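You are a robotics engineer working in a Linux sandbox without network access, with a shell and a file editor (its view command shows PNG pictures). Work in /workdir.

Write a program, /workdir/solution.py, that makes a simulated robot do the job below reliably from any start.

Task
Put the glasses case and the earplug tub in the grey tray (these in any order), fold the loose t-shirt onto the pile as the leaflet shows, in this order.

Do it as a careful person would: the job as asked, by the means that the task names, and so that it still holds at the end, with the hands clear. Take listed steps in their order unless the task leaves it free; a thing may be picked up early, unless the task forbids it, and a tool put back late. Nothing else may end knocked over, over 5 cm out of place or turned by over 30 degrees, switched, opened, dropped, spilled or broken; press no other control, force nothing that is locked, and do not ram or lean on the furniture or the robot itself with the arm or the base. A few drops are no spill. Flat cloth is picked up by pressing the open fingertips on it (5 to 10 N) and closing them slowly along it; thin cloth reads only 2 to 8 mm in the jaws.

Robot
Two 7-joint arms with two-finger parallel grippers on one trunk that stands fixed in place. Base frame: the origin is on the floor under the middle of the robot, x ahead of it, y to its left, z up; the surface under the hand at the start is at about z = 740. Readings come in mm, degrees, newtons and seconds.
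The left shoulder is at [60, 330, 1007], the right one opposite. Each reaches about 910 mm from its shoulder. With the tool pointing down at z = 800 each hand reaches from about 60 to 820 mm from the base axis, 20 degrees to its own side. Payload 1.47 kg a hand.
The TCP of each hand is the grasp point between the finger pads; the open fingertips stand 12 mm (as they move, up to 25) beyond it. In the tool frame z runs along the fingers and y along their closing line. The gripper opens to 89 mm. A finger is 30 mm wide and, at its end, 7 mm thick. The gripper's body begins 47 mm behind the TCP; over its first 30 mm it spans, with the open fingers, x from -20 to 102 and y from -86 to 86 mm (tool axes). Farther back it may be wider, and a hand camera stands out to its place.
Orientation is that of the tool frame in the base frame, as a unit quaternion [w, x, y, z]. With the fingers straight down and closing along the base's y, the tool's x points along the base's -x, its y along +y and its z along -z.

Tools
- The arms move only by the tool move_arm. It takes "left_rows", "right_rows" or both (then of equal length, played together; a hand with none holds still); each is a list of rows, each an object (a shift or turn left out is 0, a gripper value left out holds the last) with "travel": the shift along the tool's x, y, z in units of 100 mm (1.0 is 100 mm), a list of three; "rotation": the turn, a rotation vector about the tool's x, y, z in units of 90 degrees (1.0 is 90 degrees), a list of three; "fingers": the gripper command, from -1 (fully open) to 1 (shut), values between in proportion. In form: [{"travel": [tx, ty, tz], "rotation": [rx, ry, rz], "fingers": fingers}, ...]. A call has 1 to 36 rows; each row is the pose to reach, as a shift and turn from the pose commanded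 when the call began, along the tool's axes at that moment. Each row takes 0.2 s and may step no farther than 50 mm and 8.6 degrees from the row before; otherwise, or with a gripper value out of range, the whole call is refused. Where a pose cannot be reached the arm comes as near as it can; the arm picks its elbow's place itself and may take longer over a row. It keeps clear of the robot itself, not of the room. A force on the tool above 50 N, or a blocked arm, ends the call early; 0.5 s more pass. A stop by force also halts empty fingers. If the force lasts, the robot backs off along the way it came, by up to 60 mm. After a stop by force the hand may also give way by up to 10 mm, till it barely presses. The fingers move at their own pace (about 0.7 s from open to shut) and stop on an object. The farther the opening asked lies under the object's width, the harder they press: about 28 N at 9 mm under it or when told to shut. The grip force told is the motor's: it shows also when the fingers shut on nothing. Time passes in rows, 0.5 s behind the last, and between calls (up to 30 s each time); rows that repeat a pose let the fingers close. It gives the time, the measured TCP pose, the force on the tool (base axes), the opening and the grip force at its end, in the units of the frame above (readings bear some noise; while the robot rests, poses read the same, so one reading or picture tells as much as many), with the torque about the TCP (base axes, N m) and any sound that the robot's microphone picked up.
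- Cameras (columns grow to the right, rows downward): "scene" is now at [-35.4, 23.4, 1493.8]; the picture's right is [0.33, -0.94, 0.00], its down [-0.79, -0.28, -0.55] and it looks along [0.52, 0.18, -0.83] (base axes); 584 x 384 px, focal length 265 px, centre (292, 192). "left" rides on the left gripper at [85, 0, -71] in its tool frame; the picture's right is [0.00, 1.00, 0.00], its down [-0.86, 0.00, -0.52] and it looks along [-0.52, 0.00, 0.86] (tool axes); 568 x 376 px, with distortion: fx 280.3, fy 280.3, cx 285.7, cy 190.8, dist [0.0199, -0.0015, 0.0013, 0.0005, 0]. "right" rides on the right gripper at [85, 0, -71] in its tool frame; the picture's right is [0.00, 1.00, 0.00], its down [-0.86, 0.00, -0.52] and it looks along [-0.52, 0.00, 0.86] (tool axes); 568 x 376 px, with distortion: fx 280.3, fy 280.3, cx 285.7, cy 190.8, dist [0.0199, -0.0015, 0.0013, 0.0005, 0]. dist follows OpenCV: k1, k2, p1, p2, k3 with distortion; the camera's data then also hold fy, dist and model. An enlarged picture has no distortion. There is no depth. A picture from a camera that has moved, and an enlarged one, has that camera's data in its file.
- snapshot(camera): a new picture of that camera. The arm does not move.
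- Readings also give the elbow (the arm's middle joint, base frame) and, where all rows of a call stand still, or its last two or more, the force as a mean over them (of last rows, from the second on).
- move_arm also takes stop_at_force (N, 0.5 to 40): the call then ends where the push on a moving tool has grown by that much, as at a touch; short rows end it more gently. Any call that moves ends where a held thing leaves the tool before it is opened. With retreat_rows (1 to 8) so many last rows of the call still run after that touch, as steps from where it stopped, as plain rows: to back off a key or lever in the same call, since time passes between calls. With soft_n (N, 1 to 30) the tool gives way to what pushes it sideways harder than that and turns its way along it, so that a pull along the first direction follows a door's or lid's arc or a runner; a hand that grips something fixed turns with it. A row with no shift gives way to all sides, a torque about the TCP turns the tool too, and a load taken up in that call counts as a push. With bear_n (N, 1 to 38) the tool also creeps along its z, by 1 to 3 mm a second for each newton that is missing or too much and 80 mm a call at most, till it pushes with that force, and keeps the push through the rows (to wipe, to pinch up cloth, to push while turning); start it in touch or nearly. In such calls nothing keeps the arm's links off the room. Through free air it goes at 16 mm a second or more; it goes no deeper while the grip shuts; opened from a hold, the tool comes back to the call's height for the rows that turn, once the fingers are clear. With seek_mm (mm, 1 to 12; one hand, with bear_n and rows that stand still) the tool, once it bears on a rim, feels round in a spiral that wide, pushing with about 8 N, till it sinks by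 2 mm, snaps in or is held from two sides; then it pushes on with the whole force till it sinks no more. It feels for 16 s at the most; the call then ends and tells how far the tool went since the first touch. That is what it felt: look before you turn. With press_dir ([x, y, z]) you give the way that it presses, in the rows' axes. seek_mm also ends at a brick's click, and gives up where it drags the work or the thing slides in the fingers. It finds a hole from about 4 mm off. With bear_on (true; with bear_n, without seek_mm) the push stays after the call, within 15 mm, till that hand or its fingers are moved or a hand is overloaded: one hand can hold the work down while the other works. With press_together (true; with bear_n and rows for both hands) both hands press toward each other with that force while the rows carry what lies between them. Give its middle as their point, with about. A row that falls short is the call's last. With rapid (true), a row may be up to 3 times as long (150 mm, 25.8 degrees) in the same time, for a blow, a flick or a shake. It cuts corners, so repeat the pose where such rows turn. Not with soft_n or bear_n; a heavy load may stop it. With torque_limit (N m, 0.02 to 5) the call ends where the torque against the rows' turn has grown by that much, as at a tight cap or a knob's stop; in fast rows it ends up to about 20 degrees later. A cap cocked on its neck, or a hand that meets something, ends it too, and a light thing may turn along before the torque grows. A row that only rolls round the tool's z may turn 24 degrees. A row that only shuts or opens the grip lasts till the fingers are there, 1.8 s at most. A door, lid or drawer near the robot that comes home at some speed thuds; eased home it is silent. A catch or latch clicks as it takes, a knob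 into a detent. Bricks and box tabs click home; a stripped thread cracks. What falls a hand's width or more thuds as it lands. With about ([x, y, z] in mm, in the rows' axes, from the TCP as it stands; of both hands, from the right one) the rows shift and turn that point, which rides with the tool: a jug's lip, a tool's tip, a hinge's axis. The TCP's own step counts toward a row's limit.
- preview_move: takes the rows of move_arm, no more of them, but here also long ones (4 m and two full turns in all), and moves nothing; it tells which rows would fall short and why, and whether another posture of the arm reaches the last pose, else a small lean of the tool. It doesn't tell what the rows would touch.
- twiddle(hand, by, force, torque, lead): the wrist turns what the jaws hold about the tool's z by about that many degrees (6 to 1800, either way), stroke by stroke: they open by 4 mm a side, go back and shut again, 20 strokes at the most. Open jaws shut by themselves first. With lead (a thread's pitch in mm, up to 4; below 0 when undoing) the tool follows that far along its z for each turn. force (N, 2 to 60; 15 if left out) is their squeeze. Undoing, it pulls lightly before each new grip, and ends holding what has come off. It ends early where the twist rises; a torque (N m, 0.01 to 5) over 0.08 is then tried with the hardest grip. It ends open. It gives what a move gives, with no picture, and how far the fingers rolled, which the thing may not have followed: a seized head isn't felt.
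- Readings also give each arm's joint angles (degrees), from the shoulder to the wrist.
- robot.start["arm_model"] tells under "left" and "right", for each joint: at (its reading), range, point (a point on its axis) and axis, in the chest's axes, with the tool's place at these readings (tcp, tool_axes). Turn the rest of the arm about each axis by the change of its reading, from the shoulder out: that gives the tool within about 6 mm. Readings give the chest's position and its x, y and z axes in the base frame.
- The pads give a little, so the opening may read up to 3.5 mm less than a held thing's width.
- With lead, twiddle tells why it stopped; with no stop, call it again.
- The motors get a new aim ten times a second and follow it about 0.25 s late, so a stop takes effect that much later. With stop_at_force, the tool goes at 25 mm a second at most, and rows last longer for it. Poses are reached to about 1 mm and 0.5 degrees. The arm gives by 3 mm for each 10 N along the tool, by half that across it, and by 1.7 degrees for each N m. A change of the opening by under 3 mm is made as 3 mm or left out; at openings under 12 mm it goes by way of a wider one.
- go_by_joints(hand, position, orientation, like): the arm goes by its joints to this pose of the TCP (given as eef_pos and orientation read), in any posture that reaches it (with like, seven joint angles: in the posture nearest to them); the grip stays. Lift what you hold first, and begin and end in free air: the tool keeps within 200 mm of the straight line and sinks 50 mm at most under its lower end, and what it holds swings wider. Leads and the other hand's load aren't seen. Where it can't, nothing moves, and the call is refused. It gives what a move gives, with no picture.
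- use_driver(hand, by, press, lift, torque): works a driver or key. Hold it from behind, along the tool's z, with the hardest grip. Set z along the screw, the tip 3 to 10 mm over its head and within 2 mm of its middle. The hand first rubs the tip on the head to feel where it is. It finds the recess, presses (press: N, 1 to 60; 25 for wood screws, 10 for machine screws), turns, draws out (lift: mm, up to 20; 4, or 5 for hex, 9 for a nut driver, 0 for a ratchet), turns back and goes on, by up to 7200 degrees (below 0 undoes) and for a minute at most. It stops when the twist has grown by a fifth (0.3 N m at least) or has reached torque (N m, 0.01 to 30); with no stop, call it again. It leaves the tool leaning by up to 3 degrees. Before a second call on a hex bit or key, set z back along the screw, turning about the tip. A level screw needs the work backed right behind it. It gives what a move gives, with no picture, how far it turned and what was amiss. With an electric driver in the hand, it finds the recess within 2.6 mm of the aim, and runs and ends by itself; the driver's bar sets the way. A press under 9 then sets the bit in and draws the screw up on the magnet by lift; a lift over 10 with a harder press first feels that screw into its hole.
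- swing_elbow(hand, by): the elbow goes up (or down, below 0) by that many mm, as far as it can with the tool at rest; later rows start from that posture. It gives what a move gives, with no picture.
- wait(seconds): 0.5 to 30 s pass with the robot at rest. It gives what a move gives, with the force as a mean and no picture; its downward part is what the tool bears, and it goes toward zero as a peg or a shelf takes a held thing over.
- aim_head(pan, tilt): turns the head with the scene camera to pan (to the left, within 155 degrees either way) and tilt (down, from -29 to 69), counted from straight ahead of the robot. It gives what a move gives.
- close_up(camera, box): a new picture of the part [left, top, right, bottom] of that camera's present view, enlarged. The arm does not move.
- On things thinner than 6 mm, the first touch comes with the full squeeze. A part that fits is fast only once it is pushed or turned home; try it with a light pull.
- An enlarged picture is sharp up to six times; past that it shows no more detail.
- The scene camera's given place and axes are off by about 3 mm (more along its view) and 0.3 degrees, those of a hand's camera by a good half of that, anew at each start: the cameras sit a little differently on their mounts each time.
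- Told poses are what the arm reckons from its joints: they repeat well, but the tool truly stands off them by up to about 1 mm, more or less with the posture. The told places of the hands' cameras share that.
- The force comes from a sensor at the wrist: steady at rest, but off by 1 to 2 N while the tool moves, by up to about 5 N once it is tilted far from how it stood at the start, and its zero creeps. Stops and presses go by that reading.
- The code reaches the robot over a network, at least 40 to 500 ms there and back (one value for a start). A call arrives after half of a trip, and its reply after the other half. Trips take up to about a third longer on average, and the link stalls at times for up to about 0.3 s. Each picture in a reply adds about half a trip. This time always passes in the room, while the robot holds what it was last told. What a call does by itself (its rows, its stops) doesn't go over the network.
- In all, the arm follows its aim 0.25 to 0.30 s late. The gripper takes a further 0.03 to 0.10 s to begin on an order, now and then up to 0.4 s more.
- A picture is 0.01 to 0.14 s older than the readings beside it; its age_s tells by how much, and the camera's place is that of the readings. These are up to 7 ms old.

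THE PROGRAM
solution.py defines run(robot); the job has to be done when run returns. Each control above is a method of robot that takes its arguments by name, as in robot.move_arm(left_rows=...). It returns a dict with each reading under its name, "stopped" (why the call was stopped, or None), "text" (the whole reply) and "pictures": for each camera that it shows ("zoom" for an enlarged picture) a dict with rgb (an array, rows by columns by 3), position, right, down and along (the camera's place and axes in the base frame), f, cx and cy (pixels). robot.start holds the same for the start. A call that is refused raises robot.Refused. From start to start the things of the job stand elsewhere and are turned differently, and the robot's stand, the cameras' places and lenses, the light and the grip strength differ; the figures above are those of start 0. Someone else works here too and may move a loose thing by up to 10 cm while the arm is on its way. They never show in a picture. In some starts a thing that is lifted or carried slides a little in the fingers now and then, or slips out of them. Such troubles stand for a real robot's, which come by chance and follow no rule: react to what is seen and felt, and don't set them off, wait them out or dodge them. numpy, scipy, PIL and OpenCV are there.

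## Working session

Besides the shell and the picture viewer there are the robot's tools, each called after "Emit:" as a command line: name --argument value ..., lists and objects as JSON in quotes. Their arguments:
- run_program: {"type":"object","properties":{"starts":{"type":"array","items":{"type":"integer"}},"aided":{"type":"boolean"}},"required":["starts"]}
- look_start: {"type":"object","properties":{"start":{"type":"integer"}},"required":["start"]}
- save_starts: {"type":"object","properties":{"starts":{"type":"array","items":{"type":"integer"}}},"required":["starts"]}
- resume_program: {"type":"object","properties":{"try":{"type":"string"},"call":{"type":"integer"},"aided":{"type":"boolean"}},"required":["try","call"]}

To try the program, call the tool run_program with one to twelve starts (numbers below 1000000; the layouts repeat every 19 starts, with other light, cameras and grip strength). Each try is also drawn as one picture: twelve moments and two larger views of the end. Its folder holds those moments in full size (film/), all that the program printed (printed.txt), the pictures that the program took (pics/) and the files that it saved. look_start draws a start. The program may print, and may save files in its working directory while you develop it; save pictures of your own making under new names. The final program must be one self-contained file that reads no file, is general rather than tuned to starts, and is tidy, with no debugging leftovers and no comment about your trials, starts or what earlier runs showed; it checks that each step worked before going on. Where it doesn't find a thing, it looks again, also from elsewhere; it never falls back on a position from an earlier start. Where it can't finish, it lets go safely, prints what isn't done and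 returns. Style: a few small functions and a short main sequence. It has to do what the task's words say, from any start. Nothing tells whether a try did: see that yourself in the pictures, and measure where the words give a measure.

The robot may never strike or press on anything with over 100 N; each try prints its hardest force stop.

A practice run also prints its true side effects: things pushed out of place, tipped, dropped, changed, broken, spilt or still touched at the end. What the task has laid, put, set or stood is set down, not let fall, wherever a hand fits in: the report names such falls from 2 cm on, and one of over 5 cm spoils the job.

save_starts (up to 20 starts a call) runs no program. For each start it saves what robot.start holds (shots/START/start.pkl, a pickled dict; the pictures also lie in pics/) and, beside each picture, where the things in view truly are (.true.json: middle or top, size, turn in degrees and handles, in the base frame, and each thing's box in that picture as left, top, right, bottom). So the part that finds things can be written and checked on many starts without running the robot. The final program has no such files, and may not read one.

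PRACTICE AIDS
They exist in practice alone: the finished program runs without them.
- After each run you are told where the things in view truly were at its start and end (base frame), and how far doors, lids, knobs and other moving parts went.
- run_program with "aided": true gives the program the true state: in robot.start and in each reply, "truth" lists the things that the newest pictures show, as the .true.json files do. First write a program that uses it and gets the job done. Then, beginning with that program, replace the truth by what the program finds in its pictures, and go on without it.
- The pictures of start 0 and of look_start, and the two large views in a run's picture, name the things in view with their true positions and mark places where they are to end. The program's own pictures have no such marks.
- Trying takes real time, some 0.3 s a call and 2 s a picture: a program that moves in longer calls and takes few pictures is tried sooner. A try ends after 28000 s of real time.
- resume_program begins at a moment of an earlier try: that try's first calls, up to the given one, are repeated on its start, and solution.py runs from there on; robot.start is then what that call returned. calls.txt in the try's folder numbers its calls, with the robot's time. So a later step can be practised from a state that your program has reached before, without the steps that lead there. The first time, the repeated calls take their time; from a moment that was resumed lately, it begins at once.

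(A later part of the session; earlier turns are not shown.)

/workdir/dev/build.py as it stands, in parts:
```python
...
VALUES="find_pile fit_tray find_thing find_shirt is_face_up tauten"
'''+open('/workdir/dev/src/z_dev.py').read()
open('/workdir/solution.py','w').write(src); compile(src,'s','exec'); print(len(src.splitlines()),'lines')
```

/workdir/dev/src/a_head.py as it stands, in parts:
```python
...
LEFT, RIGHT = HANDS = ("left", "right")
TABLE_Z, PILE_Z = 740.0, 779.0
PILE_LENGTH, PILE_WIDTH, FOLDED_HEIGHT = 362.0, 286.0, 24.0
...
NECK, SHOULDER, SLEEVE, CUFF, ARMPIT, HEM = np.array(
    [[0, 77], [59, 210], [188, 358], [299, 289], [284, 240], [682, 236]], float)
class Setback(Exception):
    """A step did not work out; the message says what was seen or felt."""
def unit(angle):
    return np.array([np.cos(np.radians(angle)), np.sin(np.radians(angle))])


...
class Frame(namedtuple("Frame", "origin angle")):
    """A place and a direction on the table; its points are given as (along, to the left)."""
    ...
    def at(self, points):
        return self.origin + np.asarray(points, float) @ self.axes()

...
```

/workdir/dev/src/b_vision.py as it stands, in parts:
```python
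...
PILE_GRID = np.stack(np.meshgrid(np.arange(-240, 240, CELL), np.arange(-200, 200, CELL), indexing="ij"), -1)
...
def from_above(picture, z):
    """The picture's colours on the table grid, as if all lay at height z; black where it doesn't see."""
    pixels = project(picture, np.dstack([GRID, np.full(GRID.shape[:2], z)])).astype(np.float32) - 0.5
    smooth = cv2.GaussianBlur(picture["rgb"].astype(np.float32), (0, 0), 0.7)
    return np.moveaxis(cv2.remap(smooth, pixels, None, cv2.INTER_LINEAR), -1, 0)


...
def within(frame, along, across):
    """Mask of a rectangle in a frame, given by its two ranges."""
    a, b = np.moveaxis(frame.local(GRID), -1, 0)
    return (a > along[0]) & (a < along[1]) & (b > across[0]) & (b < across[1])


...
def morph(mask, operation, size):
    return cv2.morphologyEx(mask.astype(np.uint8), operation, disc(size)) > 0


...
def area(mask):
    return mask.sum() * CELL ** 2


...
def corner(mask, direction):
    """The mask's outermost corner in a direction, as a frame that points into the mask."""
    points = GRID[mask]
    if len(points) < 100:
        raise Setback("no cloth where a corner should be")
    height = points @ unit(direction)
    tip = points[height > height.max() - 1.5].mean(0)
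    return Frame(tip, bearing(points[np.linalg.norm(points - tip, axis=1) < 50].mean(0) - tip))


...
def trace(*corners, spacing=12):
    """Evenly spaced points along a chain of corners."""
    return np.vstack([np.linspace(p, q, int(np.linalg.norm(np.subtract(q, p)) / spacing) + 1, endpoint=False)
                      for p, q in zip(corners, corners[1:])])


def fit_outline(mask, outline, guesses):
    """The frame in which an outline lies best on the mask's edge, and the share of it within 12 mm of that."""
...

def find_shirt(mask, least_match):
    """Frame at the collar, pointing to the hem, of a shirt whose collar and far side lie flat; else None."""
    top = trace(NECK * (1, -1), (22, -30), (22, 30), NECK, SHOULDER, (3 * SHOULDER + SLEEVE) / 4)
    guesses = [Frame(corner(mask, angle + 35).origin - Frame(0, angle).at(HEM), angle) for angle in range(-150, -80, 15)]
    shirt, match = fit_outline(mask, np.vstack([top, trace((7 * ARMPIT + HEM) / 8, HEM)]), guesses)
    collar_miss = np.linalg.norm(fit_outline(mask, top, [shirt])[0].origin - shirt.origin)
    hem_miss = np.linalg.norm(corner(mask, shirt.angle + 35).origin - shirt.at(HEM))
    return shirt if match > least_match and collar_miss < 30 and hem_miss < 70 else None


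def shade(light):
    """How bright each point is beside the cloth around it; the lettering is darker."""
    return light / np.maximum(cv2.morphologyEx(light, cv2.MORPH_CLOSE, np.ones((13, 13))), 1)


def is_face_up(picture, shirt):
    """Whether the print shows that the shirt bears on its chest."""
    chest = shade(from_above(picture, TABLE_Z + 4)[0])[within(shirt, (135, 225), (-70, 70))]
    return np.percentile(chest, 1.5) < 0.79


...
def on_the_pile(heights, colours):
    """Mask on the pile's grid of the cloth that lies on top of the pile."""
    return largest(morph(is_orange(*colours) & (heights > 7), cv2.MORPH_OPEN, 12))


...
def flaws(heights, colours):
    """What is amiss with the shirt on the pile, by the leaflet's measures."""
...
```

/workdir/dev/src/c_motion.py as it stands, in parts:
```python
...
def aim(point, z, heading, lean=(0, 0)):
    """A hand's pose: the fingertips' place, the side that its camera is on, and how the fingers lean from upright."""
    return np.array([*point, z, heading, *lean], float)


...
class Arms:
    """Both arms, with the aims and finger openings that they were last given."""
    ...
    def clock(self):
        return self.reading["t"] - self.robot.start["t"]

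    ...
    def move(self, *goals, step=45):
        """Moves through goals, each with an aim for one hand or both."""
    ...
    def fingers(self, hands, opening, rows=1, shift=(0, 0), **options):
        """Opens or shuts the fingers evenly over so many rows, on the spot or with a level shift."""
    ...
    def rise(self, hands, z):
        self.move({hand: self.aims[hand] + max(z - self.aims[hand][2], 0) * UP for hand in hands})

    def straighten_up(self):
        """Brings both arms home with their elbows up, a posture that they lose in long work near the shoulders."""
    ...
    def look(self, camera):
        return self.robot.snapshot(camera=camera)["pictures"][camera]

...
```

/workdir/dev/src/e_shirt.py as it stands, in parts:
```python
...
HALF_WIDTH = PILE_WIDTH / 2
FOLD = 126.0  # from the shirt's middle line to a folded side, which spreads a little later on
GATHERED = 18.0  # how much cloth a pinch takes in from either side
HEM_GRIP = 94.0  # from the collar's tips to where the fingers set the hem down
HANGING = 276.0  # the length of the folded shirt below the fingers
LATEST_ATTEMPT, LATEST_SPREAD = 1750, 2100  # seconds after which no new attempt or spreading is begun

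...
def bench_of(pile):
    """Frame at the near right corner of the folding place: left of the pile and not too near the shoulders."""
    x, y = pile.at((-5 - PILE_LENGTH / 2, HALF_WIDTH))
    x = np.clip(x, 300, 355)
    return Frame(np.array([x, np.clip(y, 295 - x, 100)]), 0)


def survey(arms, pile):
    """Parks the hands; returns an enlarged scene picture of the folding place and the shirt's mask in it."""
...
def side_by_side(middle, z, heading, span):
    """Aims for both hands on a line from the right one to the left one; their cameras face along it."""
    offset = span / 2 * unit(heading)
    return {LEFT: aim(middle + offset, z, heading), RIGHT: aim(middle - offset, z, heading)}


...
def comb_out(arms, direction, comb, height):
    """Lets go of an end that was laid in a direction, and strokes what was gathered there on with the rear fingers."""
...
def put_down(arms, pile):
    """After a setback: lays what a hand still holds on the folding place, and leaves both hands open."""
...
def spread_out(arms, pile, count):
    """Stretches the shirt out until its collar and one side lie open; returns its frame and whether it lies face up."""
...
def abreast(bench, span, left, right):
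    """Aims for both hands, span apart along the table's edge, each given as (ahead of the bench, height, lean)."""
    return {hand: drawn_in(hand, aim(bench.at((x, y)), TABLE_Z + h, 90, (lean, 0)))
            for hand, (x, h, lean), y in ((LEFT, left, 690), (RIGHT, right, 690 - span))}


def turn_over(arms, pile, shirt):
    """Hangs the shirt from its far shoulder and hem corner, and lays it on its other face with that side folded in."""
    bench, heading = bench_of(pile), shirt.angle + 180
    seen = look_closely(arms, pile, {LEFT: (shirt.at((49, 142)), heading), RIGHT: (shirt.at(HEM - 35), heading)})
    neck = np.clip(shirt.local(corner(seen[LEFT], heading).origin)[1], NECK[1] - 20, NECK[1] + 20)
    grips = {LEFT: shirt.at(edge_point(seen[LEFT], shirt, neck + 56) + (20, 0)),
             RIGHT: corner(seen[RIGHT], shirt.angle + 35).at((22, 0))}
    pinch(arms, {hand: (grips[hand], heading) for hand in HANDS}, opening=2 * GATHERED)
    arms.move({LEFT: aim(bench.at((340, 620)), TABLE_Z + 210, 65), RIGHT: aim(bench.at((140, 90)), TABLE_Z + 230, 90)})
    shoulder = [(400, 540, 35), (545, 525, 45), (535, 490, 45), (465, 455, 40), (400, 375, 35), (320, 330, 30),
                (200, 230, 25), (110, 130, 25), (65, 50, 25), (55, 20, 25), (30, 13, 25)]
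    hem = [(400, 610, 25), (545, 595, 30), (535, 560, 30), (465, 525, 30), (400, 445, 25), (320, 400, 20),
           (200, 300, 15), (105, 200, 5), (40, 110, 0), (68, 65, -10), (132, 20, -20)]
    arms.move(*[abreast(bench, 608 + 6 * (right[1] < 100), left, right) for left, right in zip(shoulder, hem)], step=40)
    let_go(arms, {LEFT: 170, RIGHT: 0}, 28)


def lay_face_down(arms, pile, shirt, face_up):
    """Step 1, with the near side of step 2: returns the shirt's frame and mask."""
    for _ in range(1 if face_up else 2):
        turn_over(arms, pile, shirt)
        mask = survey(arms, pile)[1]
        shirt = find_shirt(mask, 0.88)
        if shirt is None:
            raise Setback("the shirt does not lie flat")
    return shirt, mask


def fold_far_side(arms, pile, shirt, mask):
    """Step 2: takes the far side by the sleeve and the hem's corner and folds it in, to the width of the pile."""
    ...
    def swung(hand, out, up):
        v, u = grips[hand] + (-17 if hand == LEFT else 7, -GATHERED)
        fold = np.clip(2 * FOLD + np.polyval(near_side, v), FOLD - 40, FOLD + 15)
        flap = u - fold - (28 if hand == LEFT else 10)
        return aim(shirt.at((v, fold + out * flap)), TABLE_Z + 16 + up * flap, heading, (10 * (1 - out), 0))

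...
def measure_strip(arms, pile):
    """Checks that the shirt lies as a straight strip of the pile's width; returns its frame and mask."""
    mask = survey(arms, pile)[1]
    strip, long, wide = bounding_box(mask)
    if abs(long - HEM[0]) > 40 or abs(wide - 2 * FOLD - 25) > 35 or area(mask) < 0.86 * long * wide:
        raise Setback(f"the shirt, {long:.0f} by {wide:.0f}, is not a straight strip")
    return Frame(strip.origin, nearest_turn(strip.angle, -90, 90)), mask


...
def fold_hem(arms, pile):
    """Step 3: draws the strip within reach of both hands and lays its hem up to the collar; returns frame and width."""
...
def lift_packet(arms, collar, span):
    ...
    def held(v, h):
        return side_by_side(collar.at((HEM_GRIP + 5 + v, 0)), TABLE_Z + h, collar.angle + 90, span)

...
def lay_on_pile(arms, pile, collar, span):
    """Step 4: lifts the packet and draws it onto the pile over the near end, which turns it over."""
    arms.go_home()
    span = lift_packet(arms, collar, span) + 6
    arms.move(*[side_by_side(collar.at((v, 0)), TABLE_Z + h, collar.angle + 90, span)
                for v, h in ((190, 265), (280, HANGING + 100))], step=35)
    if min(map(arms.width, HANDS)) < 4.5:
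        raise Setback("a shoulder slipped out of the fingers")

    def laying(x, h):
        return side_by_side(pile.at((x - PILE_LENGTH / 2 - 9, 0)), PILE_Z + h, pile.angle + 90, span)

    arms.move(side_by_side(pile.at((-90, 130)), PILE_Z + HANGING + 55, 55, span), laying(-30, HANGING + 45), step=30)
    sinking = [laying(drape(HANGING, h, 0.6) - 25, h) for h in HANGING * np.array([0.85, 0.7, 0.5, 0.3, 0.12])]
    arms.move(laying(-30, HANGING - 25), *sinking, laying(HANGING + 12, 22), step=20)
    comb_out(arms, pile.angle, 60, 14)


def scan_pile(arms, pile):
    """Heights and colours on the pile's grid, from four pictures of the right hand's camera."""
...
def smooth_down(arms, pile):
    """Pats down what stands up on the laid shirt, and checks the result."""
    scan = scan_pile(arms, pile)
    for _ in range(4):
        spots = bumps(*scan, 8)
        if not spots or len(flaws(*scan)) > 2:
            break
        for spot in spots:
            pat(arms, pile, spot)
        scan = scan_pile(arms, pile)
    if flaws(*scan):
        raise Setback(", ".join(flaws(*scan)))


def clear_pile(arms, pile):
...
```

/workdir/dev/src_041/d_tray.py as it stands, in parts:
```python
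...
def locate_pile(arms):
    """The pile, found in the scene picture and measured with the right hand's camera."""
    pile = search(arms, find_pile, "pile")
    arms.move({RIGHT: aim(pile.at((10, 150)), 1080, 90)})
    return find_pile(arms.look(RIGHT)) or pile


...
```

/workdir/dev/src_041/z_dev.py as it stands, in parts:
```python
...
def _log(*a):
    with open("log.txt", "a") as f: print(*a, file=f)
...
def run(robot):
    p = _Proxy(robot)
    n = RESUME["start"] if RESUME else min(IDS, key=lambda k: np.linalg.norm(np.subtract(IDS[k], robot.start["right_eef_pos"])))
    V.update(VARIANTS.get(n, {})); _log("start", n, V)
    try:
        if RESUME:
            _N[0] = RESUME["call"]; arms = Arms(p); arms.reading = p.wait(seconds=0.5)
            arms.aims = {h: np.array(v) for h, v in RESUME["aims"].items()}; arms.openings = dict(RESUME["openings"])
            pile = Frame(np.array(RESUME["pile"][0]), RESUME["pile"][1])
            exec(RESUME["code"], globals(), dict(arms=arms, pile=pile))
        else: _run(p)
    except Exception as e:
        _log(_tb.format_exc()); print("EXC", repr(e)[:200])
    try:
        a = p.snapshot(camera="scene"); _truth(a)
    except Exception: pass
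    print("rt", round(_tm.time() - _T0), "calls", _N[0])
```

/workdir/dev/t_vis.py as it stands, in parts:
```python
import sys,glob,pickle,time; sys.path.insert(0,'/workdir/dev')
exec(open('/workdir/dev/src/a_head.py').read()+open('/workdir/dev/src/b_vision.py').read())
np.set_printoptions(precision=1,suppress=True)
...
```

```bash
cd /workdir; python3 - <<'EOF'
def sub(path,a,b):
    s=open(path).read(); assert s.count(a)==1,(path,a,s.count(a)); open(path,'w').write(s.replace(a,b))
B='dev/src/b_vision.py'; E='dev/src/e_shirt.py'
sub(B,'''    tip = points[height > height.max() - 1.5].mean(0)
''','''    outermost = points[height > height.max() - 1.5]
    tip = outermost[len(outermost) // 2]
''')
sub(B,'''def find_shirt(mask, least_match):
    """Frame at the collar, pointing to the hem, of a shirt whose collar and far side lie flat; else None."""
    top = trace(NECK * (1, -1), (22, -30), (22, 30), NECK, SHOULDER, (3 * SHOULDER + SLEEVE) / 4)
    guesses = [Frame(corner(mask, angle + 35).origin - Frame(0, angle).at(HEM), angle) for angle in range(-150, -80, 15)]
    shirt, match = fit_outline(mask, np.vstack([top, trace((7 * ARMPIT + HEM) / 8, HEM)]), guesses)
    collar_miss = np.linalg.norm(fit_outline(mask, top, [shirt])[0].origin - shirt.origin)
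    hem_miss = np.linalg.norm(corner(mask, shirt.angle + 35).origin - shirt.at(HEM))
    return shirt if match > least_match and collar_miss < 30 and hem_miss < 70 else None
''','''UPPER_EDGE = trace(NECK * (1, -1), (22, -30), (22, 30), NECK, SHOULDER, (3 * SHOULDER + SLEEVE) / 4)
FAR_SIDE = trace((7 * ARMPIT + HEM) / 8, HEM)


def hem_miss(mask, shirt):
    """How far the far corner of the hem lies from where it belongs."""
    return np.linalg.norm(corner(mask, shirt.angle + 35).origin - shirt.at(HEM))


def find_shirt(mask, least_match):
    """Frame at the collar, pointing to the hem, of a shirt whose collar and far side lie flat; else None."""
    guesses = [Frame(corner(mask, angle + 35).origin - Frame(0, angle).at(HEM), angle) for angle in range(-150, -80, 15)]
    shirt, match = fit_outline(mask, np.vstack([UPPER_EDGE, FAR_SIDE]), guesses)
    collar_miss = np.linalg.norm(fit_outline(mask, UPPER_EDGE, [shirt])[0].origin - shirt.origin)
    return shirt if match > least_match and collar_miss < 30 and hem_miss(mask, shirt) < 70 else None


def find_rumpled_shirt(mask, guess):
    """The same frame from collar and shoulder alone, if the far corner of the hem can still be taken; else None."""
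    shirt, match = fit_outline(mask, UPPER_EDGE, [guess])
    return shirt if match > 0.8 and hem_miss(mask, shirt) < 110 else None
''')
sub(B,'''def is_face_up(picture, shirt):
    """Whether the print shows that the shirt bears on its chest."""
    chest = shade(from_above(picture, TABLE_Z + 4)[0])[within(shirt, (135, 225), (-70, 70))]
    return np.percentile(chest, 1.5) < 0.79
''','''def is_face_up(picture, mask, shirt):
    """Whether the print on the chest shows: it is darker than the cloth and, unlike a shadow, greyer."""
    red, _, blue = from_above(picture, TABLE_Z + 4)
    chest, hue = within(shirt, (135, 225), (-70, 95)) & morph(mask, cv2.MORPH_ERODE, 16), red / (blue + 1)
    return area(chest & (shade(red) < 0.82) & (hue < 0.87 * np.median(hue[mask]))) > 100
''')
sub(E,'is_face_up(picture, shirt)','is_face_up(picture, mask, shirt)')
sub(E,'neck + 56','neck + 66')
sub(E,'''    arms.move(*[abreast(bench, 608 + 6 * (right[1] < 100), left, right) for left, right in zip(shoulder, hem)], step=40)
''','''    span = np.clip(np.linalg.norm(grips[LEFT] - grips[RIGHT]) + 20, 590, 630)  # taut, or the fold would bow out
    arms.move(*[abreast(bench, span + 6 * (right[1] < 100), left, right) for left, right in zip(shoulder, hem)], step=40)
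''')
sub(E,'''    for _ in range(1 if face_up else 2):
        turn_over(arms, pile, shirt)
        mask = survey(arms, pile)[1]
        shirt = find_shirt(mask, 0.88)
        if shirt is None:
            raise Setback("the shirt does not lie flat")
    return shirt, mask
''','''    for _ in range(4):
        turn_over(arms, pile, shirt)
        mask, face_up = survey(arms, pile)[1], not face_up
        shirt = find_shirt(mask, 0.88)
        if shirt is not None and not face_up:
            return shirt, mask
        shirt = shirt or find_rumpled_shirt(mask, Frame(bench_of(pile).at((145, 740)), -86))
        if shirt is None:
            break
    raise Setback("the shirt does not lie flat")
''')
sub(E,'''FOLD = 126.0  # from the shirt's middle line to a folded side, which spreads a little later on
''','''FOLDS = {LEFT: 132.0, RIGHT: 126.0}  # half the strip's width at the shoulders and at the hem; it spreads later on
''')
sub(E,'''        fold = np.clip(2 * FOLD + np.polyval(near_side, v), FOLD - 40, FOLD + 15)
''','''        fold = FOLDS[hand] + np.clip(FOLDS[hand] + np.polyval(near_side, v), -40, 12)
''')
sub(E,'abs(wide - 2 * FOLD - 25) > 35','abs(wide - PILE_WIDTH + 6) > 35')
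sub(E,'''HANGING = 276.0''','''PACKET_GRIP = 99.0  # from the collar's tips to where the fingers take the folded shirt
HANGING = 276.0''')
sub(E,'HEM_GRIP + 5 + v','PACKET_GRIP + v')
sub(E,'x - PILE_LENGTH / 2 - 9','x - PILE_LENGTH / 2 - 13')
sub(E,'comb_out(arms, pile.angle, 60, 14)','comb_out(arms, pile.angle, *COMB)')
sub('dev/src/z_dev.py','V.update(VARIANTS.get(n, {}));','V.update(VARIANTS.get(n, {})); globals().update(V);')
EOF
cat > dev/variants.py <<'EOF'


V=dict(HEM_GRIP=94,PACKET_GRIP=99,HANGING=276,COMB=(60,14),MODE="lay",PRESS=4)
G1=dict(HEM_GRIP=112,PACKET_GRIP=112,HANGING=272); G2=dict(HEM_GRIP=124,PACKET_GRIP=120,HANGING=270); G3=dict(HEM_GRIP=134,PACKET_GRIP=127,HANGING=268)
def C(a,b,p): return dict(COMB=(a,b),PRESS=p)
RS=dict(MODE="restart")
VARIANTS={0:G1|C(75,14,3),1:G1|C(95,5,6),2:G2|C(85,14,6),3:G2|C(105,5,3),4:G3|C(90,14,3),5:G2|C(95,10,5),6:RS,10:G2|C(105,5,6),11:G1|C(90,10,5),13:G3|C(110,5,5),14:RS,17:G2|C(85,14,4)}
EOF
cat > dev/exp.py <<'EOF'
def scan(arms, pile, name):
    _log("  stereo", "pile", _N[0], *pile.origin); r = scan_pile(arms, pile); arms.look("scene"); _log("  flaws", name, flaws(*r)); return r

def stroke(arms, pile, heights, colours):
    points = PILE_GRID[on_the_pile(heights, colours)]
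    far = points[:, 0].max() + 3
    shoulders = points[points[:, 0] > far - 70, 1]
    middle = (shoulders.min() + shoulders.max()) / 2
    arms.openings.update(dict.fromkeys(HANDS, 12))
    if "its collar is creased" in flaws(heights, colours):
        _log("  comb again")
        arms.move(*[side_by_side(pile.at((x, middle)), PILE_Z + h, pile.angle + 90, 170) for x, h in ((60, 100), (60, 50))])
        arms.move(*[side_by_side(pile.at((x, middle)), PILE_Z + h, pile.angle + 90, 170) for x, h in ((80, 22), (200, 18), (210, 60))], step=12)
    else:
        _log("  stroke", far, middle)
        arms.move(*[side_by_side(pile.at((far - 42, middle)), PILE_Z + h, pile.angle + 90, 196) for h in (100, 22)])
        arms.fingers(HANDS, 12, rows=10, bear_n=PRESS)
        arms.fingers(HANDS, 12, rows=6, shift=24 * unit(pile.angle), bear_n=PRESS)
    arms.rise(HANDS, PILE_Z + 100)

def smooth_down(arms, pile):
    r = scan(arms, pile, "laid")
    stroke(arms, pile, *r)
    r = scan(arms, pile, "stroked")

def fold_shirt(arms, pile):
    shirt, face_up = spread_out(arms, pile, 0)
    fold_far_side(arms, pile, *lay_face_down(arms, pile, shirt, face_up))
    collar, span = fold_hem(arms, pile)
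    _log("  packet", _N[0], collar, span); arms.move({LEFT: aim(collar.at((150, -60)), 1100, 0, (17, 0))}); arms.look(LEFT)
    lay_on_pile(arms, pile, collar, span)
    smooth_down(arms, pile)

_real_run = run
def run(robot):
    if MODE != "restart": return _real_run(robot)
    arms = Arms(robot); arms.straighten_up(); pile = locate_pile(arms)
    first = True
    while arms.clock() < 430:
        try:
            lay_face_down(arms, pile, *spread_out(arms, pile, 0 if first else 1)); _log("  FLAT", arms.clock())
        except arms.troubles as e:
            _log("  SETBACK", e); put_down(arms, pile)
        first = False
EOF
sed -i 's/^LATEST_ATTEMPT, LATEST_SPREAD = 1750, 2100/LATEST_ATTEMPT, LATEST_SPREAD = 1750, 2100/' dev/src/e_shirt.py
sed -i 's/^V=dict(HEM_GRIP=94/V=dict(LATEST_SPREAD=470,HEM_GRIP=94/' dev/variants.py
python3 dev/build.py dev dev/exp.py; cat dev/fake.py; grep -n "FOLD\b" dev/src/*.py
```

```text
1154 lines
"""fake.py TRY : plays solution.py against ideal arms and the pictures of a dev try"""
import sys,re,glob,pickle; sys.path.insert(0,'/workdir/dev')
import numpy as np
from scipy.spatial.transform import Rotation as Rt
from vis import load
from relief import pictures
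d='/workdir/runs/'+sys.argv[1]; P=pictures(d); log=open(d+'/log.txt').read()
skip=[(int(a),int(a)+10) for a in re.findall(r'stereo packet (\d+)',log)]
P=[(c,p) for c,p in P if not any(a<c<=b for a,b in skip)]
G={}; exec(open('/workdir/solution.py').read(),G)
class Refused(Exception): pass
class Fake:
    Refused=Refused
    def __init__(s):
        s.start=pickle.load(open('/workdir/shots/%s/start.pkl'%d.split('start')[-1],'rb')); s.r=dict(s.start); s.k=0; s.n=0
    def out(s,dt): s.r=dict(s.r,t=s.r['t']+dt,stopped=None); s.n+=1; return s.r
    def go_by_joints(s,hand,position,orientation,like):
        s.r=dict(s.r); s.r[hand+'_eef_pos']=position; s.r[hand+'_orientation']=orientation; s.r[hand+'_joint angles']=[0]*7; return s.out(3)
    def aim_head(s,**k): return s.out(1)
    def move_arm(s,**k):
        s.r=dict(s.r)
        for h in('left','right'):
            rows=k.get(h+'_rows')
            if not rows: continue
            assert len(rows)<=36; T=np.array([[0,0,0]]+[r['travel'] for r in rows])*100; Q=Rt.from_rotvec(np.array([[0,0,0]]+[r['rotation'] for r in rows])*90,degrees=True)
            assert np.linalg.norm(np.diff(T,axis=0),axis=1).max()<=50 and np.degrees((Q[:-1].inv()*Q[1:]).magnitude()).max()<=8.6
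            R=Rt.from_quat(np.roll(s.r[h+'_orientation'],-1)); s.r[h+'_eef_pos']=list(np.array(s.r[h+'_eef_pos'])+R.apply(T[-1])); s.r[h+'_orientation']=list(np.roll((R*Q[-1]).as_quat(),1))
            o=(1-rows[-1]['fingers'])*44.5; s.r[h+'_gripper_width']=9 if o<1 else o+9 if 39<o<44 else o; n=len(rows)
        return s.out(n*.2+.7)
    def pic(s,name):
        while name not in P[s.k][1].split('/')[-1]: s.k+=1
        s.k+=1; return dict(s.out(.1),pictures={name:load(P[s.k-1][1])})
    def snapshot(s,camera): return s.pic(camera)
    def close_up(s,camera,box): return s.pic('zoom')
f=Fake(); lp=G['locate_pile']; seen=[]
def locate(arms):
    if not seen: seen.append(lp(arms))
    return seen[0]
G['locate_pile']=locate
for n in 'stow trail stretch_out turn_over fold_far_side fold_hem lay_on_pile bumps flaws put_down clear_pile'.split():
    def w(n,g):
        def h(*a,**k):
            r=g(*a,**k); print(n,'t=%.0f'%f.r['t'],r); return r
        G[n]=h
    w(n,G[n])
try: G['run'](f)
except IndexError: print('out of pictures')
```

```bash
cd /workdir; sed -i 's/_log("  packet", _N\[0\], collar, span); arms.move/arms.go_home(); _log("  packet", _N[0], collar, span); arms.move/' dev/exp.py; python3 dev/build.py dev dev/exp.py; sed -i 's/skip=\[(int(a),int(a)+10)/skip=[(int(a),int(a)+(6 if len(sys.argv)>2 else 10))/; s/s.r=dict(s.r,t=s.r\[.t.\]+dt,stopped=None)/s.r=dict(s.r,t=s.r["t"]+dt,stopped=None,text="")/' dev/fake.py; mkdir -p /tmp/fk; cd /tmp/fk; rm -f log.txt; python3 /workdir/dev/fake.py 040_start17 x 2>&1 | tail -15; grep -v "^   [0-9]" log.txt | cut -c1-160 | tail -30
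```

```text
1154 lines
stow t=123 None
trail t=155 (array([602., 216.]), np.float64(706.2420751088592))
stretch_out t=177 None
turn_over t=210 None
fold_far_side t=236 None
fold_hem t=269 (Frame(origin=array([444., 312.]), angle=np.float64(-91.1123996162978)), np.float64(194.0))
lay_on_pile t=307 None
bumps t=317 [array([ 6., 44.]), array([-120.,   80.]), array([-52.,  42.]), array([58., 26.])]
flaws t=317 ['something stands up']
bumps t=317 [array([ 6., 44.]), array([-120.,   80.]), array([-52.,  42.]), array([58., 26.])]
flaws t=317 ['something stands up']
bumps t=336 []
flaws t=336 []
Done.
rt 7 calls 213
  = find_thing (F([317. -95.],102.0),779.00)
> pick_up @64 glasses case F([ 400. -102.],-0.2) F([317. -95.],102.0)
  = find_thing (F([327. -90.],102.3),779.00)
  = find_thing (F([327. -90.],102.3),779.00)
  = find_thing (F([327. -91.],101.6),779.00)
  = find_thing (F([327. -91.],101.6),779.00)
> set_down @72 glasses case F([669. -80.],90.0)
  = fit_tray F([669. -81.],90.0)
  = find_thing (F([ 669. -116.],90.0),744.00)
> fold_shirt @86 F([ 400. -102.],-0.2)
> trail @93 F([ 400. -102.],-0.2) F([304. 602.],-43.4)
  = trail ([602. 216.],706.24)
> stretch_out @102 F([ 400. -102.],-0.2) [602. 216.] 706.24
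  = find_shirt F([637. 667.],-137.9)
  = is_face_up 
> turn_over @120 F([ 400. -102.],-0.2) F([637. 667.],-137.9)
  = find_shirt F([433. 770.],-83.5)
> fold_far_side @139 F([ 400. -102.],-0.2) F([433. 770.],-83.5)
> fold_hem @149 F([ 400. -102.],-0.2)
> measure_strip @149 F([ 400. -102.],-0.2)
  = measure_strip (F([451. 438.],-88.9))
  = fold_hem (F([444. 312.],-91.1),194.00)
  packet 170 Frame(origin=array([444., 312.]), angle=np.float64(-91.1123996162978)) 194.0
> lay_on_pile @172 F([ 400. -102.],-0.2) F([444. 312.],-91.1) 194.00
> smooth_down @184 F([ 400. -102.],-0.2)
  stereo pile 184 400.0666201595344 -101.73036452865986
  flaws laid ['something stands up']
  stroke 175.0 5.0
  stereo pile 199 400.0666201595344 -101.73036452865986
  flaws stroked []
```

```bash
cd /workdir; cp -r dev/src dev/src_042
```

```text
(no output)
```

Emit:
run_program --starts '[0,1,2,3,4,5,6,10,11,13,14,17]' --aided true

```text
start 0: the program ran to its end; ended at 466 s after 232 calls; force stops 0; side effects: none; picture: runs/042_start0/film.png
truly, at the start (base frame, mm): glasses case middle [378.0, -100.0, 799.0], turned -78.0 degrees; grey tray inside top [718.0, -80.0, 744.0], turned -90.0 degrees; earplug tub middle [488.0, -80.0, 796.0], turned -90.0 degrees; orange work t-shirt middle [486.0, 316.0, 761.0], its own corners (two of the hem, then the upper outer ends) [[383.0, 340.0, 761.0], [433.0, 302.0, 759.0], [383.0, 331.0, 741.0], [348.0, 510.0, 741.0]], the middle of its top edge [558.0, 447.0, 741.0], 25% lying open; folded work t-shirt middle [452.0, -114.0, 769.0], turned -89.0 degrees; folded work t-shirt middle [469.0, -109.0, 749.0], turned -91.0 degrees
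truly, at the end (base frame, mm): glasses case middle [716.0, -115.0, 764.0], turned -90.0 degrees; grey tray inside top [718.0, -80.0, 744.0], turned -90.0 degrees; earplug tub middle [712.0, 3.0, 761.0], turned -7.0 degrees; orange work t-shirt middle [468.0, -118.0, 793.0], its own corners (two of the hem, then the upper outer ends) [[573.0, -34.0, 790.0], [539.0, -155.0, 784.0], [479.0, -96.0, 784.0], [550.0, -45.0, 794.0]], the middle of its top edge [644.0, -97.0, 780.0], 27% lying open; folded work t-shirt middle [452.0, -114.0, 769.0], turned -89.0 degrees; folded work t-shirt middle [469.0, -109.0, 749.0], turned -91.0 degrees; grey tray middle [718.0, -80.0, 755.0], turned -90.0 degrees
Done.
rt 2567 calls 232

start 1: the program ran to its end; ended at 239 s after 136 calls; force stops 0; side effects: none; picture: runs/042_start1/film.png
truly, at the start (base frame, mm): glasses case middle [328.0, -250.0, 799.0], turned -78.0 degrees; grey tray inside top [668.0, -230.0, 744.0], turned -90.0 degrees; earplug tub middle [438.0, -230.0, 796.0], turned -90.0 degrees; orange work t-shirt middle [458.0, 262.0, 761.0], its own corners (two of the hem, then the upper outer ends) [[353.0, 258.0, 761.0], [410.0, 234.0, 759.0], [355.0, 250.0, 741.0], [274.0, 413.0, 741.0]], the middle of its top edge [493.0, 407.0, 741.0], 25% lying open; folded work t-shirt middle [402.0, -264.0, 769.0], turned -89.0 degrees; folded work t-shirt middle [419.0, -259.0, 749.0], turned -91.0 degrees; grey tray middle [668.0, -230.0, 755.0], turned -90.0 degrees
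truly, at the end (base frame, mm): glasses case middle [671.0, -265.0, 764.0], turned -90.0 degrees; grey tray inside top [668.0, -230.0, 744.0], turned -90.0 degrees; earplug tub middle [670.0, -147.0, 761.0], turned 1.0 degrees; orange work t-shirt middle [412.0, 180.0, 768.0], its own corners (two of the hem, then the upper outer ends) [[393.0, 192.0, 742.0], [418.0, 252.0, 750.0], [390.0, 230.0, 741.0], [310.0, 8.0, 741.0]], the middle of its top edge [399.0, 154.0, 763.0], 18% lying open; folded work t-shirt middle [402.0, -264.0, 769.0], turned -89.0 degrees; folded work t-shirt middle [419.0, -259.0, 749.0], turned -91.0 degrees; grey tray middle [668.0, -230.0, 755.0], turned -90.0 degrees
Setback with the earplug tub: the earplug tub is not in the fingers.
Giving up: a hand holds no cloth. Not done: t-shirt onto the pile.
rt 590 calls 136

start 2: the program ran to its end; ended at 524 s after 227 calls; force stops 0; side effects: none; picture: runs/042_start2/film.png
truly, at the start (base frame, mm): glasses case middle [478.0, -200.0, 799.0], turned -78.0 degrees; grey tray inside top [818.0, -180.0, 744.0], turned -90.0 degrees; earplug tub middle [588.0, -180.0, 796.0], turned -90.0 degrees; orange work t-shirt middle [664.0, 274.0, 761.0], its own corners (two of the hem, then the upper outer ends) [[560.0, 276.0, 761.0], [615.0, 249.0, 759.0], [561.0, 267.0, 741.0], [489.0, 434.0, 741.0]], the middle of its top edge [707.0, 418.0, 741.0], 25% lying open; folded work t-shirt middle [552.0, -214.0, 769.0], turned -89.0 degrees; folded work t-shirt middle [569.0, -209.0, 749.0], turned -91.0 degrees
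truly, at the end (base frame, mm): glasses case middle [812.0, -216.0, 764.0], turned -91.0 degrees; grey tray inside top [818.0, -180.0, 744.0], turned -90.0 degrees; earplug tub middle [811.0, -92.0, 761.0], turned -13.0 degrees; orange work t-shirt middle [556.0, -209.0, 794.0], its own corners (two of the hem, then the upper outer ends) [[695.0, -153.0, 791.0], [695.0, -273.0, 781.0], [560.0, -171.0, 799.0], [659.0, -119.0, 789.0]], the middle of its top edge [713.0, -188.0, 781.0], 26% lying open; folded work t-shirt middle [552.0, -214.0, 769.0], turned -89.0 degrees; folded work t-shirt middle [569.0, -209.0, 749.0], turned -91.0 degrees
Done.
rt 2721 calls 227

start 3: the program ran to its end; ended at 430 s after 228 calls; force stops 0; side effects: none; picture: runs/042_start3/film.png
truly, at the start (base frame, mm): glasses case middle [378.0, -250.0, 799.0], turned -78.0 degrees; grey tray inside top [718.0, -230.0, 744.0], turned -90.0 degrees; earplug tub middle [488.0, -230.0, 796.0], turned -90.0 degrees; orange work t-shirt middle [500.0, 237.0, 761.0], its own corners (two of the hem, then the upper outer ends) [[409.0, 288.0, 761.0], [445.0, 238.0, 759.0], [406.0, 280.0, 741.0], [422.0, 461.0, 741.0]], the middle of its top edge [606.0, 343.0, 741.0], 25% lying open; folded work t-shirt middle [452.0, -264.0, 769.0], turned -89.0 degrees; folded work t-shirt middle [469.0, -259.0, 749.0], turned -91.0 degrees; grey tray middle [718.0, -230.0, 755.0], turned -90.0 degrees
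truly, at the end (base frame, mm): glasses case middle [719.0, -266.0, 764.0], turned -91.0 degrees; grey tray inside top [718.0, -230.0, 744.0], turned -90.0 degrees; earplug tub middle [720.0, -146.0, 761.0], turned -13.0 degrees; orange work t-shirt middle [440.0, -230.0, 797.0], its own corners (two of the hem, then the upper outer ends) [[592.0, -214.0, 790.0], [286.0, -113.0, 785.0], [476.0, -250.0, 786.0], [548.0, -173.0, 795.0]], the middle of its top edge [627.0, -238.0, 781.0], 28% lying open; folded work t-shirt middle [452.0, -264.0, 769.0], turned -89.0 degrees; folded work t-shirt middle [469.0, -259.0, 749.0], turned -91.0 degrees; grey tray middle [718.0, -230.0, 755.0], turned -90.0 degrees
Done.
rt 2431 calls 228

start 4: the program ran to its end; ended at 427 s after 227 calls; force stops 0; side effects: none; picture: runs/042_start4/film.png
truly, at the start (base frame, mm): glasses case middle [328.0, -200.0, 799.0], turned -78.0 degrees; grey tray inside top [668.0, -180.0, 744.0], turned -90.0 degrees; earplug tub middle [438.0, -180.0, 796.0], turned -90.0 degrees; orange work t-shirt middle [438.0, 301.0, 761.0], its own corners (two of the hem, then the upper outer ends) [[339.0, 336.0, 761.0], [383.0, 293.0, 759.0], [338.0, 327.0, 741.0], [321.0, 508.0, 741.0]], the middle of its top edge [524.0, 424.0, 741.0], 25% lying open; folded work t-shirt middle [402.0, -214.0, 769.0], turned -89.0 degrees; folded work t-shirt middle [419.0, -209.0, 749.0], turned -91.0 degrees
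truly, at the end (base frame, mm): glasses case middle [666.0, -215.0, 764.0], turned -89.0 degrees; grey tray inside top [668.0, -180.0, 744.0], turned -90.0 degrees; earplug tub middle [666.0, -97.0, 761.0], turned -11.0 degrees; orange work t-shirt middle [365.0, -181.0, 799.0], its own corners (two of the hem, then the upper outer ends) [[522.0, -134.0, 786.0], [292.0, -63.0, 782.0], [373.0, -311.0, 780.0], [490.0, -111.0, 788.0]], the middle of its top edge [561.0, -212.0, 781.0], 28% lying open; folded work t-shirt middle [402.0, -214.0, 769.0], turned -89.0 degrees; folded work t-shirt middle [419.0, -209.0, 749.0], turned -91.0 degrees; grey tray middle [668.0, -180.0, 755.0], turned -90.0 degrees; t-shirt leaflet middle [839.0, -235.0, 873.0], turned -90.0 degrees
Done.
rt 2532 calls 227

start 5: the program ran to its end; ended at 486 s after 228 calls; force stops 0; side effects: none; picture: runs/042_start5/film.png
truly, at the start (base frame, mm): glasses case middle [377.0, -197.0, 799.0], turned -77.0 degrees; grey tray inside top [718.0, -180.0, 744.0], turned -90.0 degrees; earplug tub middle [487.0, -176.0, 796.0], turned -89.0 degrees; orange work t-shirt middle [536.0, 233.0, 761.0], its own corners (two of the hem, then the upper outer ends) [[438.0, 270.0, 761.0], [481.0, 226.0, 759.0], [437.0, 262.0, 741.0], [426.0, 444.0, 741.0]], the middle of its top edge [625.0, 354.0, 741.0], 25% lying open; folded work t-shirt middle [451.0, -210.0, 769.0], turned -88.0 degrees; folded work t-shirt middle [468.0, -204.0, 749.0], turned -91.0 degrees; grey tray middle [718.0, -180.0, 755.0], turned -90.0 degrees
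truly, at the end (base frame, mm): glasses case middle [716.0, -216.0, 764.0], turned -90.0 degrees; grey tray inside top [718.0, -180.0, 744.0], turned -90.0 degrees; earplug tub middle [717.0, -99.0, 761.0], turned -11.0 degrees; orange work t-shirt middle [447.0, -196.0, 793.0], its own corners (two of the hem, then the upper outer ends) [[585.0, -127.0, 786.0], [566.0, -270.0, 786.0], [436.0, -167.0, 808.0], [546.0, -166.0, 795.0]], the middle of its top edge [617.0, -197.0, 781.0], 28% lying open; folded work t-shirt middle [451.0, -210.0, 769.0], turned -88.0 degrees; folded work t-shirt middle [468.0, -204.0, 749.0], turned -91.0 degrees; grey tray middle [718.0, -180.0, 755.0], turned -90.0 degrees
Done.
rt 2574 calls 228

start 6: the program ran to its end; ended at 471 s after 200 calls; force stops 0; side effects: none; picture: runs/042_start6/film.png
truly, at the start (base frame, mm): glasses case middle [427.0, -228.0, 799.0], turned -77.0 degrees; grey tray inside top [768.0, -230.0, 744.0], turned -90.0 degrees; earplug tub middle [537.0, -207.0, 796.0], turned -89.0 degrees; orange work t-shirt middle [487.0, 246.0, 761.0], its own corners (two of the hem, then the upper outer ends) [[387.0, 279.0, 761.0], [432.0, 237.0, 759.0], [386.0, 271.0, 741.0], [367.0, 452.0, 741.0]], the middle of its top edge [571.0, 370.0, 741.0], 25% lying open; folded work t-shirt middle [501.0, -241.0, 769.0], turned -88.0 degrees; folded work t-shirt middle [518.0, -235.0, 749.0], turned -91.0 degrees
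truly, at the end (base frame, mm): glasses case middle [427.0, -228.0, 799.0], turned -77.0 degrees; grey tray inside top [768.0, -230.0, 744.0], turned -90.0 degrees; earplug tub middle [537.0, -207.0, 796.0], turned -89.0 degrees; orange work t-shirt middle [513.0, 395.0, 745.0], its own corners (two of the hem, then the upper outer ends) [[698.0, 42.0, 742.0], [436.0, 53.0, 746.0], [521.0, 547.0, 746.0], [807.0, 554.0, 741.0]], the middle of its top edge [471.0, 700.0, 742.0], 74% lying open; folded work t-shirt middle [501.0, -241.0, 769.0], turned -88.0 degrees; folded work t-shirt middle [518.0, -235.0, 749.0], turned -91.0 degrees; grey tray middle [768.0, -230.0, 755.0], turned -90.0 degrees
rt 3228 calls 200

start 10: the program ran to its end; ended at 459 s after 229 calls; force stops 0; side effects: none; picture: runs/042_start10/film.png
truly, at the start (base frame, mm): glasses case middle [428.0, -250.0, 799.0], turned -78.0 degrees; grey tray inside top [768.0, -230.0, 744.0], turned -90.0 degrees; earplug tub middle [538.0, -230.0, 796.0], turned -90.0 degrees; orange work t-shirt middle [532.0, 211.0, 761.0], its own corners (two of the hem, then the upper outer ends) [[427.0, 216.0, 761.0], [482.0, 188.0, 759.0], [428.0, 208.0, 741.0], [362.0, 377.0, 741.0]], the middle of its top edge [580.0, 353.0, 741.0], 25% lying open; folded work t-shirt middle [502.0, -264.0, 769.0], turned -89.0 degrees; folded work t-shirt middle [519.0, -259.0, 749.0], turned -91.0 degrees
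truly, at the end (base frame, mm): glasses case middle [765.0, -268.0, 764.0], turned -89.0 degrees; grey tray inside top [768.0, -230.0, 744.0], turned -90.0 degrees; earplug tub middle [764.0, -148.0, 761.0], turned -12.0 degrees; orange work t-shirt middle [497.0, -265.0, 794.0], its own corners (two of the hem, then the upper outer ends) [[609.0, -190.0, 786.0], [624.0, -324.0, 781.0], [508.0, -221.0, 801.0], [586.0, -216.0, 794.0]], the middle of its top edge [676.0, -243.0, 781.0], 27% lying open; folded work t-shirt middle [502.0, -264.0, 769.0], turned -89.0 degrees; folded work t-shirt middle [519.0, -259.0, 749.0], turned -91.0 degrees; grey tray middle [768.0, -230.0, 755.0], turned -90.0 degrees
Done.
rt 2556 calls 229

start 11: the program ran to its end; ended at 474 s after 228 calls; force stops 0; side effects: none; picture: runs/042_start11/film.png
truly, at the start (base frame, mm): glasses case middle [328.0, -250.0, 799.0], turned -78.0 degrees; grey tray inside top [668.0, -230.0, 744.0], turned -90.0 degrees; earplug tub middle [438.0, -230.0, 796.0], turned -90.0 degrees; orange work t-shirt middle [486.0, 234.0, 761.0], its own corners (two of the hem, then the upper outer ends) [[381.0, 231.0, 761.0], [438.0, 207.0, 759.0], [383.0, 222.0, 741.0], [303.0, 386.0, 741.0]], the middle of its top edge [522.0, 379.0, 741.0], 25% lying open; folded work t-shirt middle [402.0, -264.0, 769.0], turned -89.0 degrees; folded work t-shirt middle [419.0, -259.0, 749.0], turned -91.0 degrees; grey tray middle [668.0, -230.0, 755.0], turned -90.0 degrees
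truly, at the end (base frame, mm): glasses case middle [668.0, -267.0, 764.0], turned -91.0 degrees; grey tray inside top [668.0, -230.0, 744.0], turned -90.0 degrees; earplug tub middle [669.0, -147.0, 761.0], turned -12.0 degrees; orange work t-shirt middle [379.0, -250.0, 794.0], its own corners (two of the hem, then the upper outer ends) [[543.0, -182.0, 784.0], [480.0, -311.0, 783.0], [369.0, -222.0, 794.0], [470.0, -188.0, 801.0]], the middle of its top edge [543.0, -256.0, 781.0], 27% lying open; folded work t-shirt middle [402.0, -264.0, 769.0], turned -89.0 degrees; folded work t-shirt middle [419.0, -259.0, 749.0], turned -91.0 degrees; grey tray middle [668.0, -230.0, 755.0], turned -90.0 degrees
Done.
rt 2503 calls 228

start 13: the program ran to its end; ended at 488 s after 227 calls; force stops 0; side effects: none; picture: runs/042_start13/film.png
truly, at the start (base frame, mm): glasses case middle [428.0, -100.0, 799.0], turned -78.0 degrees; grey tray inside top [768.0, -80.0, 744.0], turned -90.0 degrees; earplug tub middle [538.0, -80.0, 796.0], turned -90.0 degrees; orange work t-shirt middle [578.0, 365.0, 761.0], its own corners (two of the hem, then the upper outer ends) [[476.0, 391.0, 761.0], [524.0, 352.0, 759.0], [476.0, 382.0, 741.0], [443.0, 562.0, 741.0]], the middle of its top edge [652.0, 495.0, 741.0], 25% lying open; folded work t-shirt middle [502.0, -114.0, 769.0], turned -89.0 degrees; folded work t-shirt middle [519.0, -109.0, 749.0], turned -91.0 degrees; grey tray middle [768.0, -80.0, 755.0], turned -90.0 degrees
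truly, at the end (base frame, mm): glasses case middle [766.0, -113.0, 764.0], turned -89.0 degrees; grey tray inside top [768.0, -80.0, 744.0], turned -90.0 degrees; earplug tub middle [763.0, 7.0, 761.0], turned -12.0 degrees; orange work t-shirt middle [479.0, -123.0, 800.0], its own corners (two of the hem, then the upper outer ends) [[309.0, -199.0, 778.0], [621.0, -155.0, 781.0], [513.0, -74.0, 797.0], [455.0, -56.0, 784.0]], the middle of its top edge [670.0, -94.0, 781.0], 26% lying open; folded work t-shirt middle [502.0, -114.0, 769.0], turned -89.0 degrees; folded work t-shirt middle [519.0, -109.0, 749.0], turned -91.0 degrees
Done.
rt 2694 calls 227

start 14: the program ran to its end; ended at 537 s after 242 calls; force stops 0; side effects: none; picture: runs/042_start14/film.png
truly, at the start (base frame, mm): glasses case middle [328.0, -150.0, 799.0], turned -78.0 degrees; grey tray inside top [668.0, -130.0, 744.0], turned -90.0 degrees; earplug tub middle [438.0, -130.0, 796.0], turned -90.0 degrees; orange work t-shirt middle [465.0, 343.0, 761.0], its own corners (two of the hem, then the upper outer ends) [[360.0, 343.0, 761.0], [417.0, 317.0, 759.0], [362.0, 335.0, 741.0], [288.0, 501.0, 741.0]], the middle of its top edge [507.0, 487.0, 741.0], 25% lying open; folded work t-shirt middle [402.0, -164.0, 769.0], turned -89.0 degrees; folded work t-shirt middle [419.0, -159.0, 749.0], turned -91.0 degrees; grey tray middle [668.0, -130.0, 755.0], turned -90.0 degrees
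truly, at the end (base frame, mm): glasses case middle [328.0, -150.0, 799.0], turned -78.0 degrees; grey tray inside top [668.0, -130.0, 744.0], turned -90.0 degrees; earplug tub middle [438.0, -130.0, 796.0], turned -90.0 degrees; orange work t-shirt middle [496.0, 399.0, 745.0], its own corners (two of the hem, then the upper outer ends) [[806.0, 158.0, 742.0], [819.0, 638.0, 743.0], [343.0, 743.0, 761.0], [335.0, 38.0, 757.0]], the middle of its top edge [452.0, 397.0, 746.0], 75% lying open
rt 3371 calls 242

start 17: the program ran to its end; ended at 507 s after 244 calls; force stops 0; side effects: none; picture: runs/042_start17/film.png
truly, at the start (base frame, mm): glasses case middle [327.0, -91.0, 799.0], turned -78.0 degrees; grey tray inside top [668.0, -80.0, 744.0], turned -90.0 degrees; earplug tub middle [437.0, -71.0, 796.0], turned -90.0 degrees; orange work t-shirt middle [417.0, 388.0, 761.0], its own corners (two of the hem, then the upper outer ends) [[324.0, 437.0, 761.0], [362.0, 388.0, 759.0], [322.0, 428.0, 741.0], [333.0, 610.0, 741.0]], the middle of its top edge [520.0, 496.0, 741.0], 25% lying open; folded work t-shirt middle [400.0, -105.0, 769.0], turned -89.0 degrees; folded work t-shirt middle [418.0, -99.0, 749.0], turned -91.0 degrees; grey tray middle [668.0, -80.0, 755.0], turned -90.0 degrees
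truly, at the end (base frame, mm): glasses case middle [669.0, -116.0, 764.0], turned -91.0 degrees; grey tray inside top [668.0, -80.0, 744.0], turned -90.0 degrees; earplug tub middle [669.0, 3.0, 761.0], turned -12.0 degrees; orange work t-shirt middle [521.0, 469.0, 747.0], its own corners (two of the hem, then the upper outer ends) [[647.0, 143.0, 742.0], [400.0, 123.0, 744.0], [544.0, 649.0, 747.0], [765.0, 596.0, 742.0]], the middle of its top edge [450.0, 745.0, 742.0], 70% lying open; folded work t-shirt middle [400.0, -105.0, 769.0], turned -89.0 degrees; folded work t-shirt middle [418.0, -99.0, 749.0], turned -91.0 degrees; grey tray middle [668.0, -80.0, 755.0], turned -90.0 degrees
Giving up: the shirt does not lie flat. Not done: t-shirt onto the pile.
rt 2767 calls 244
```

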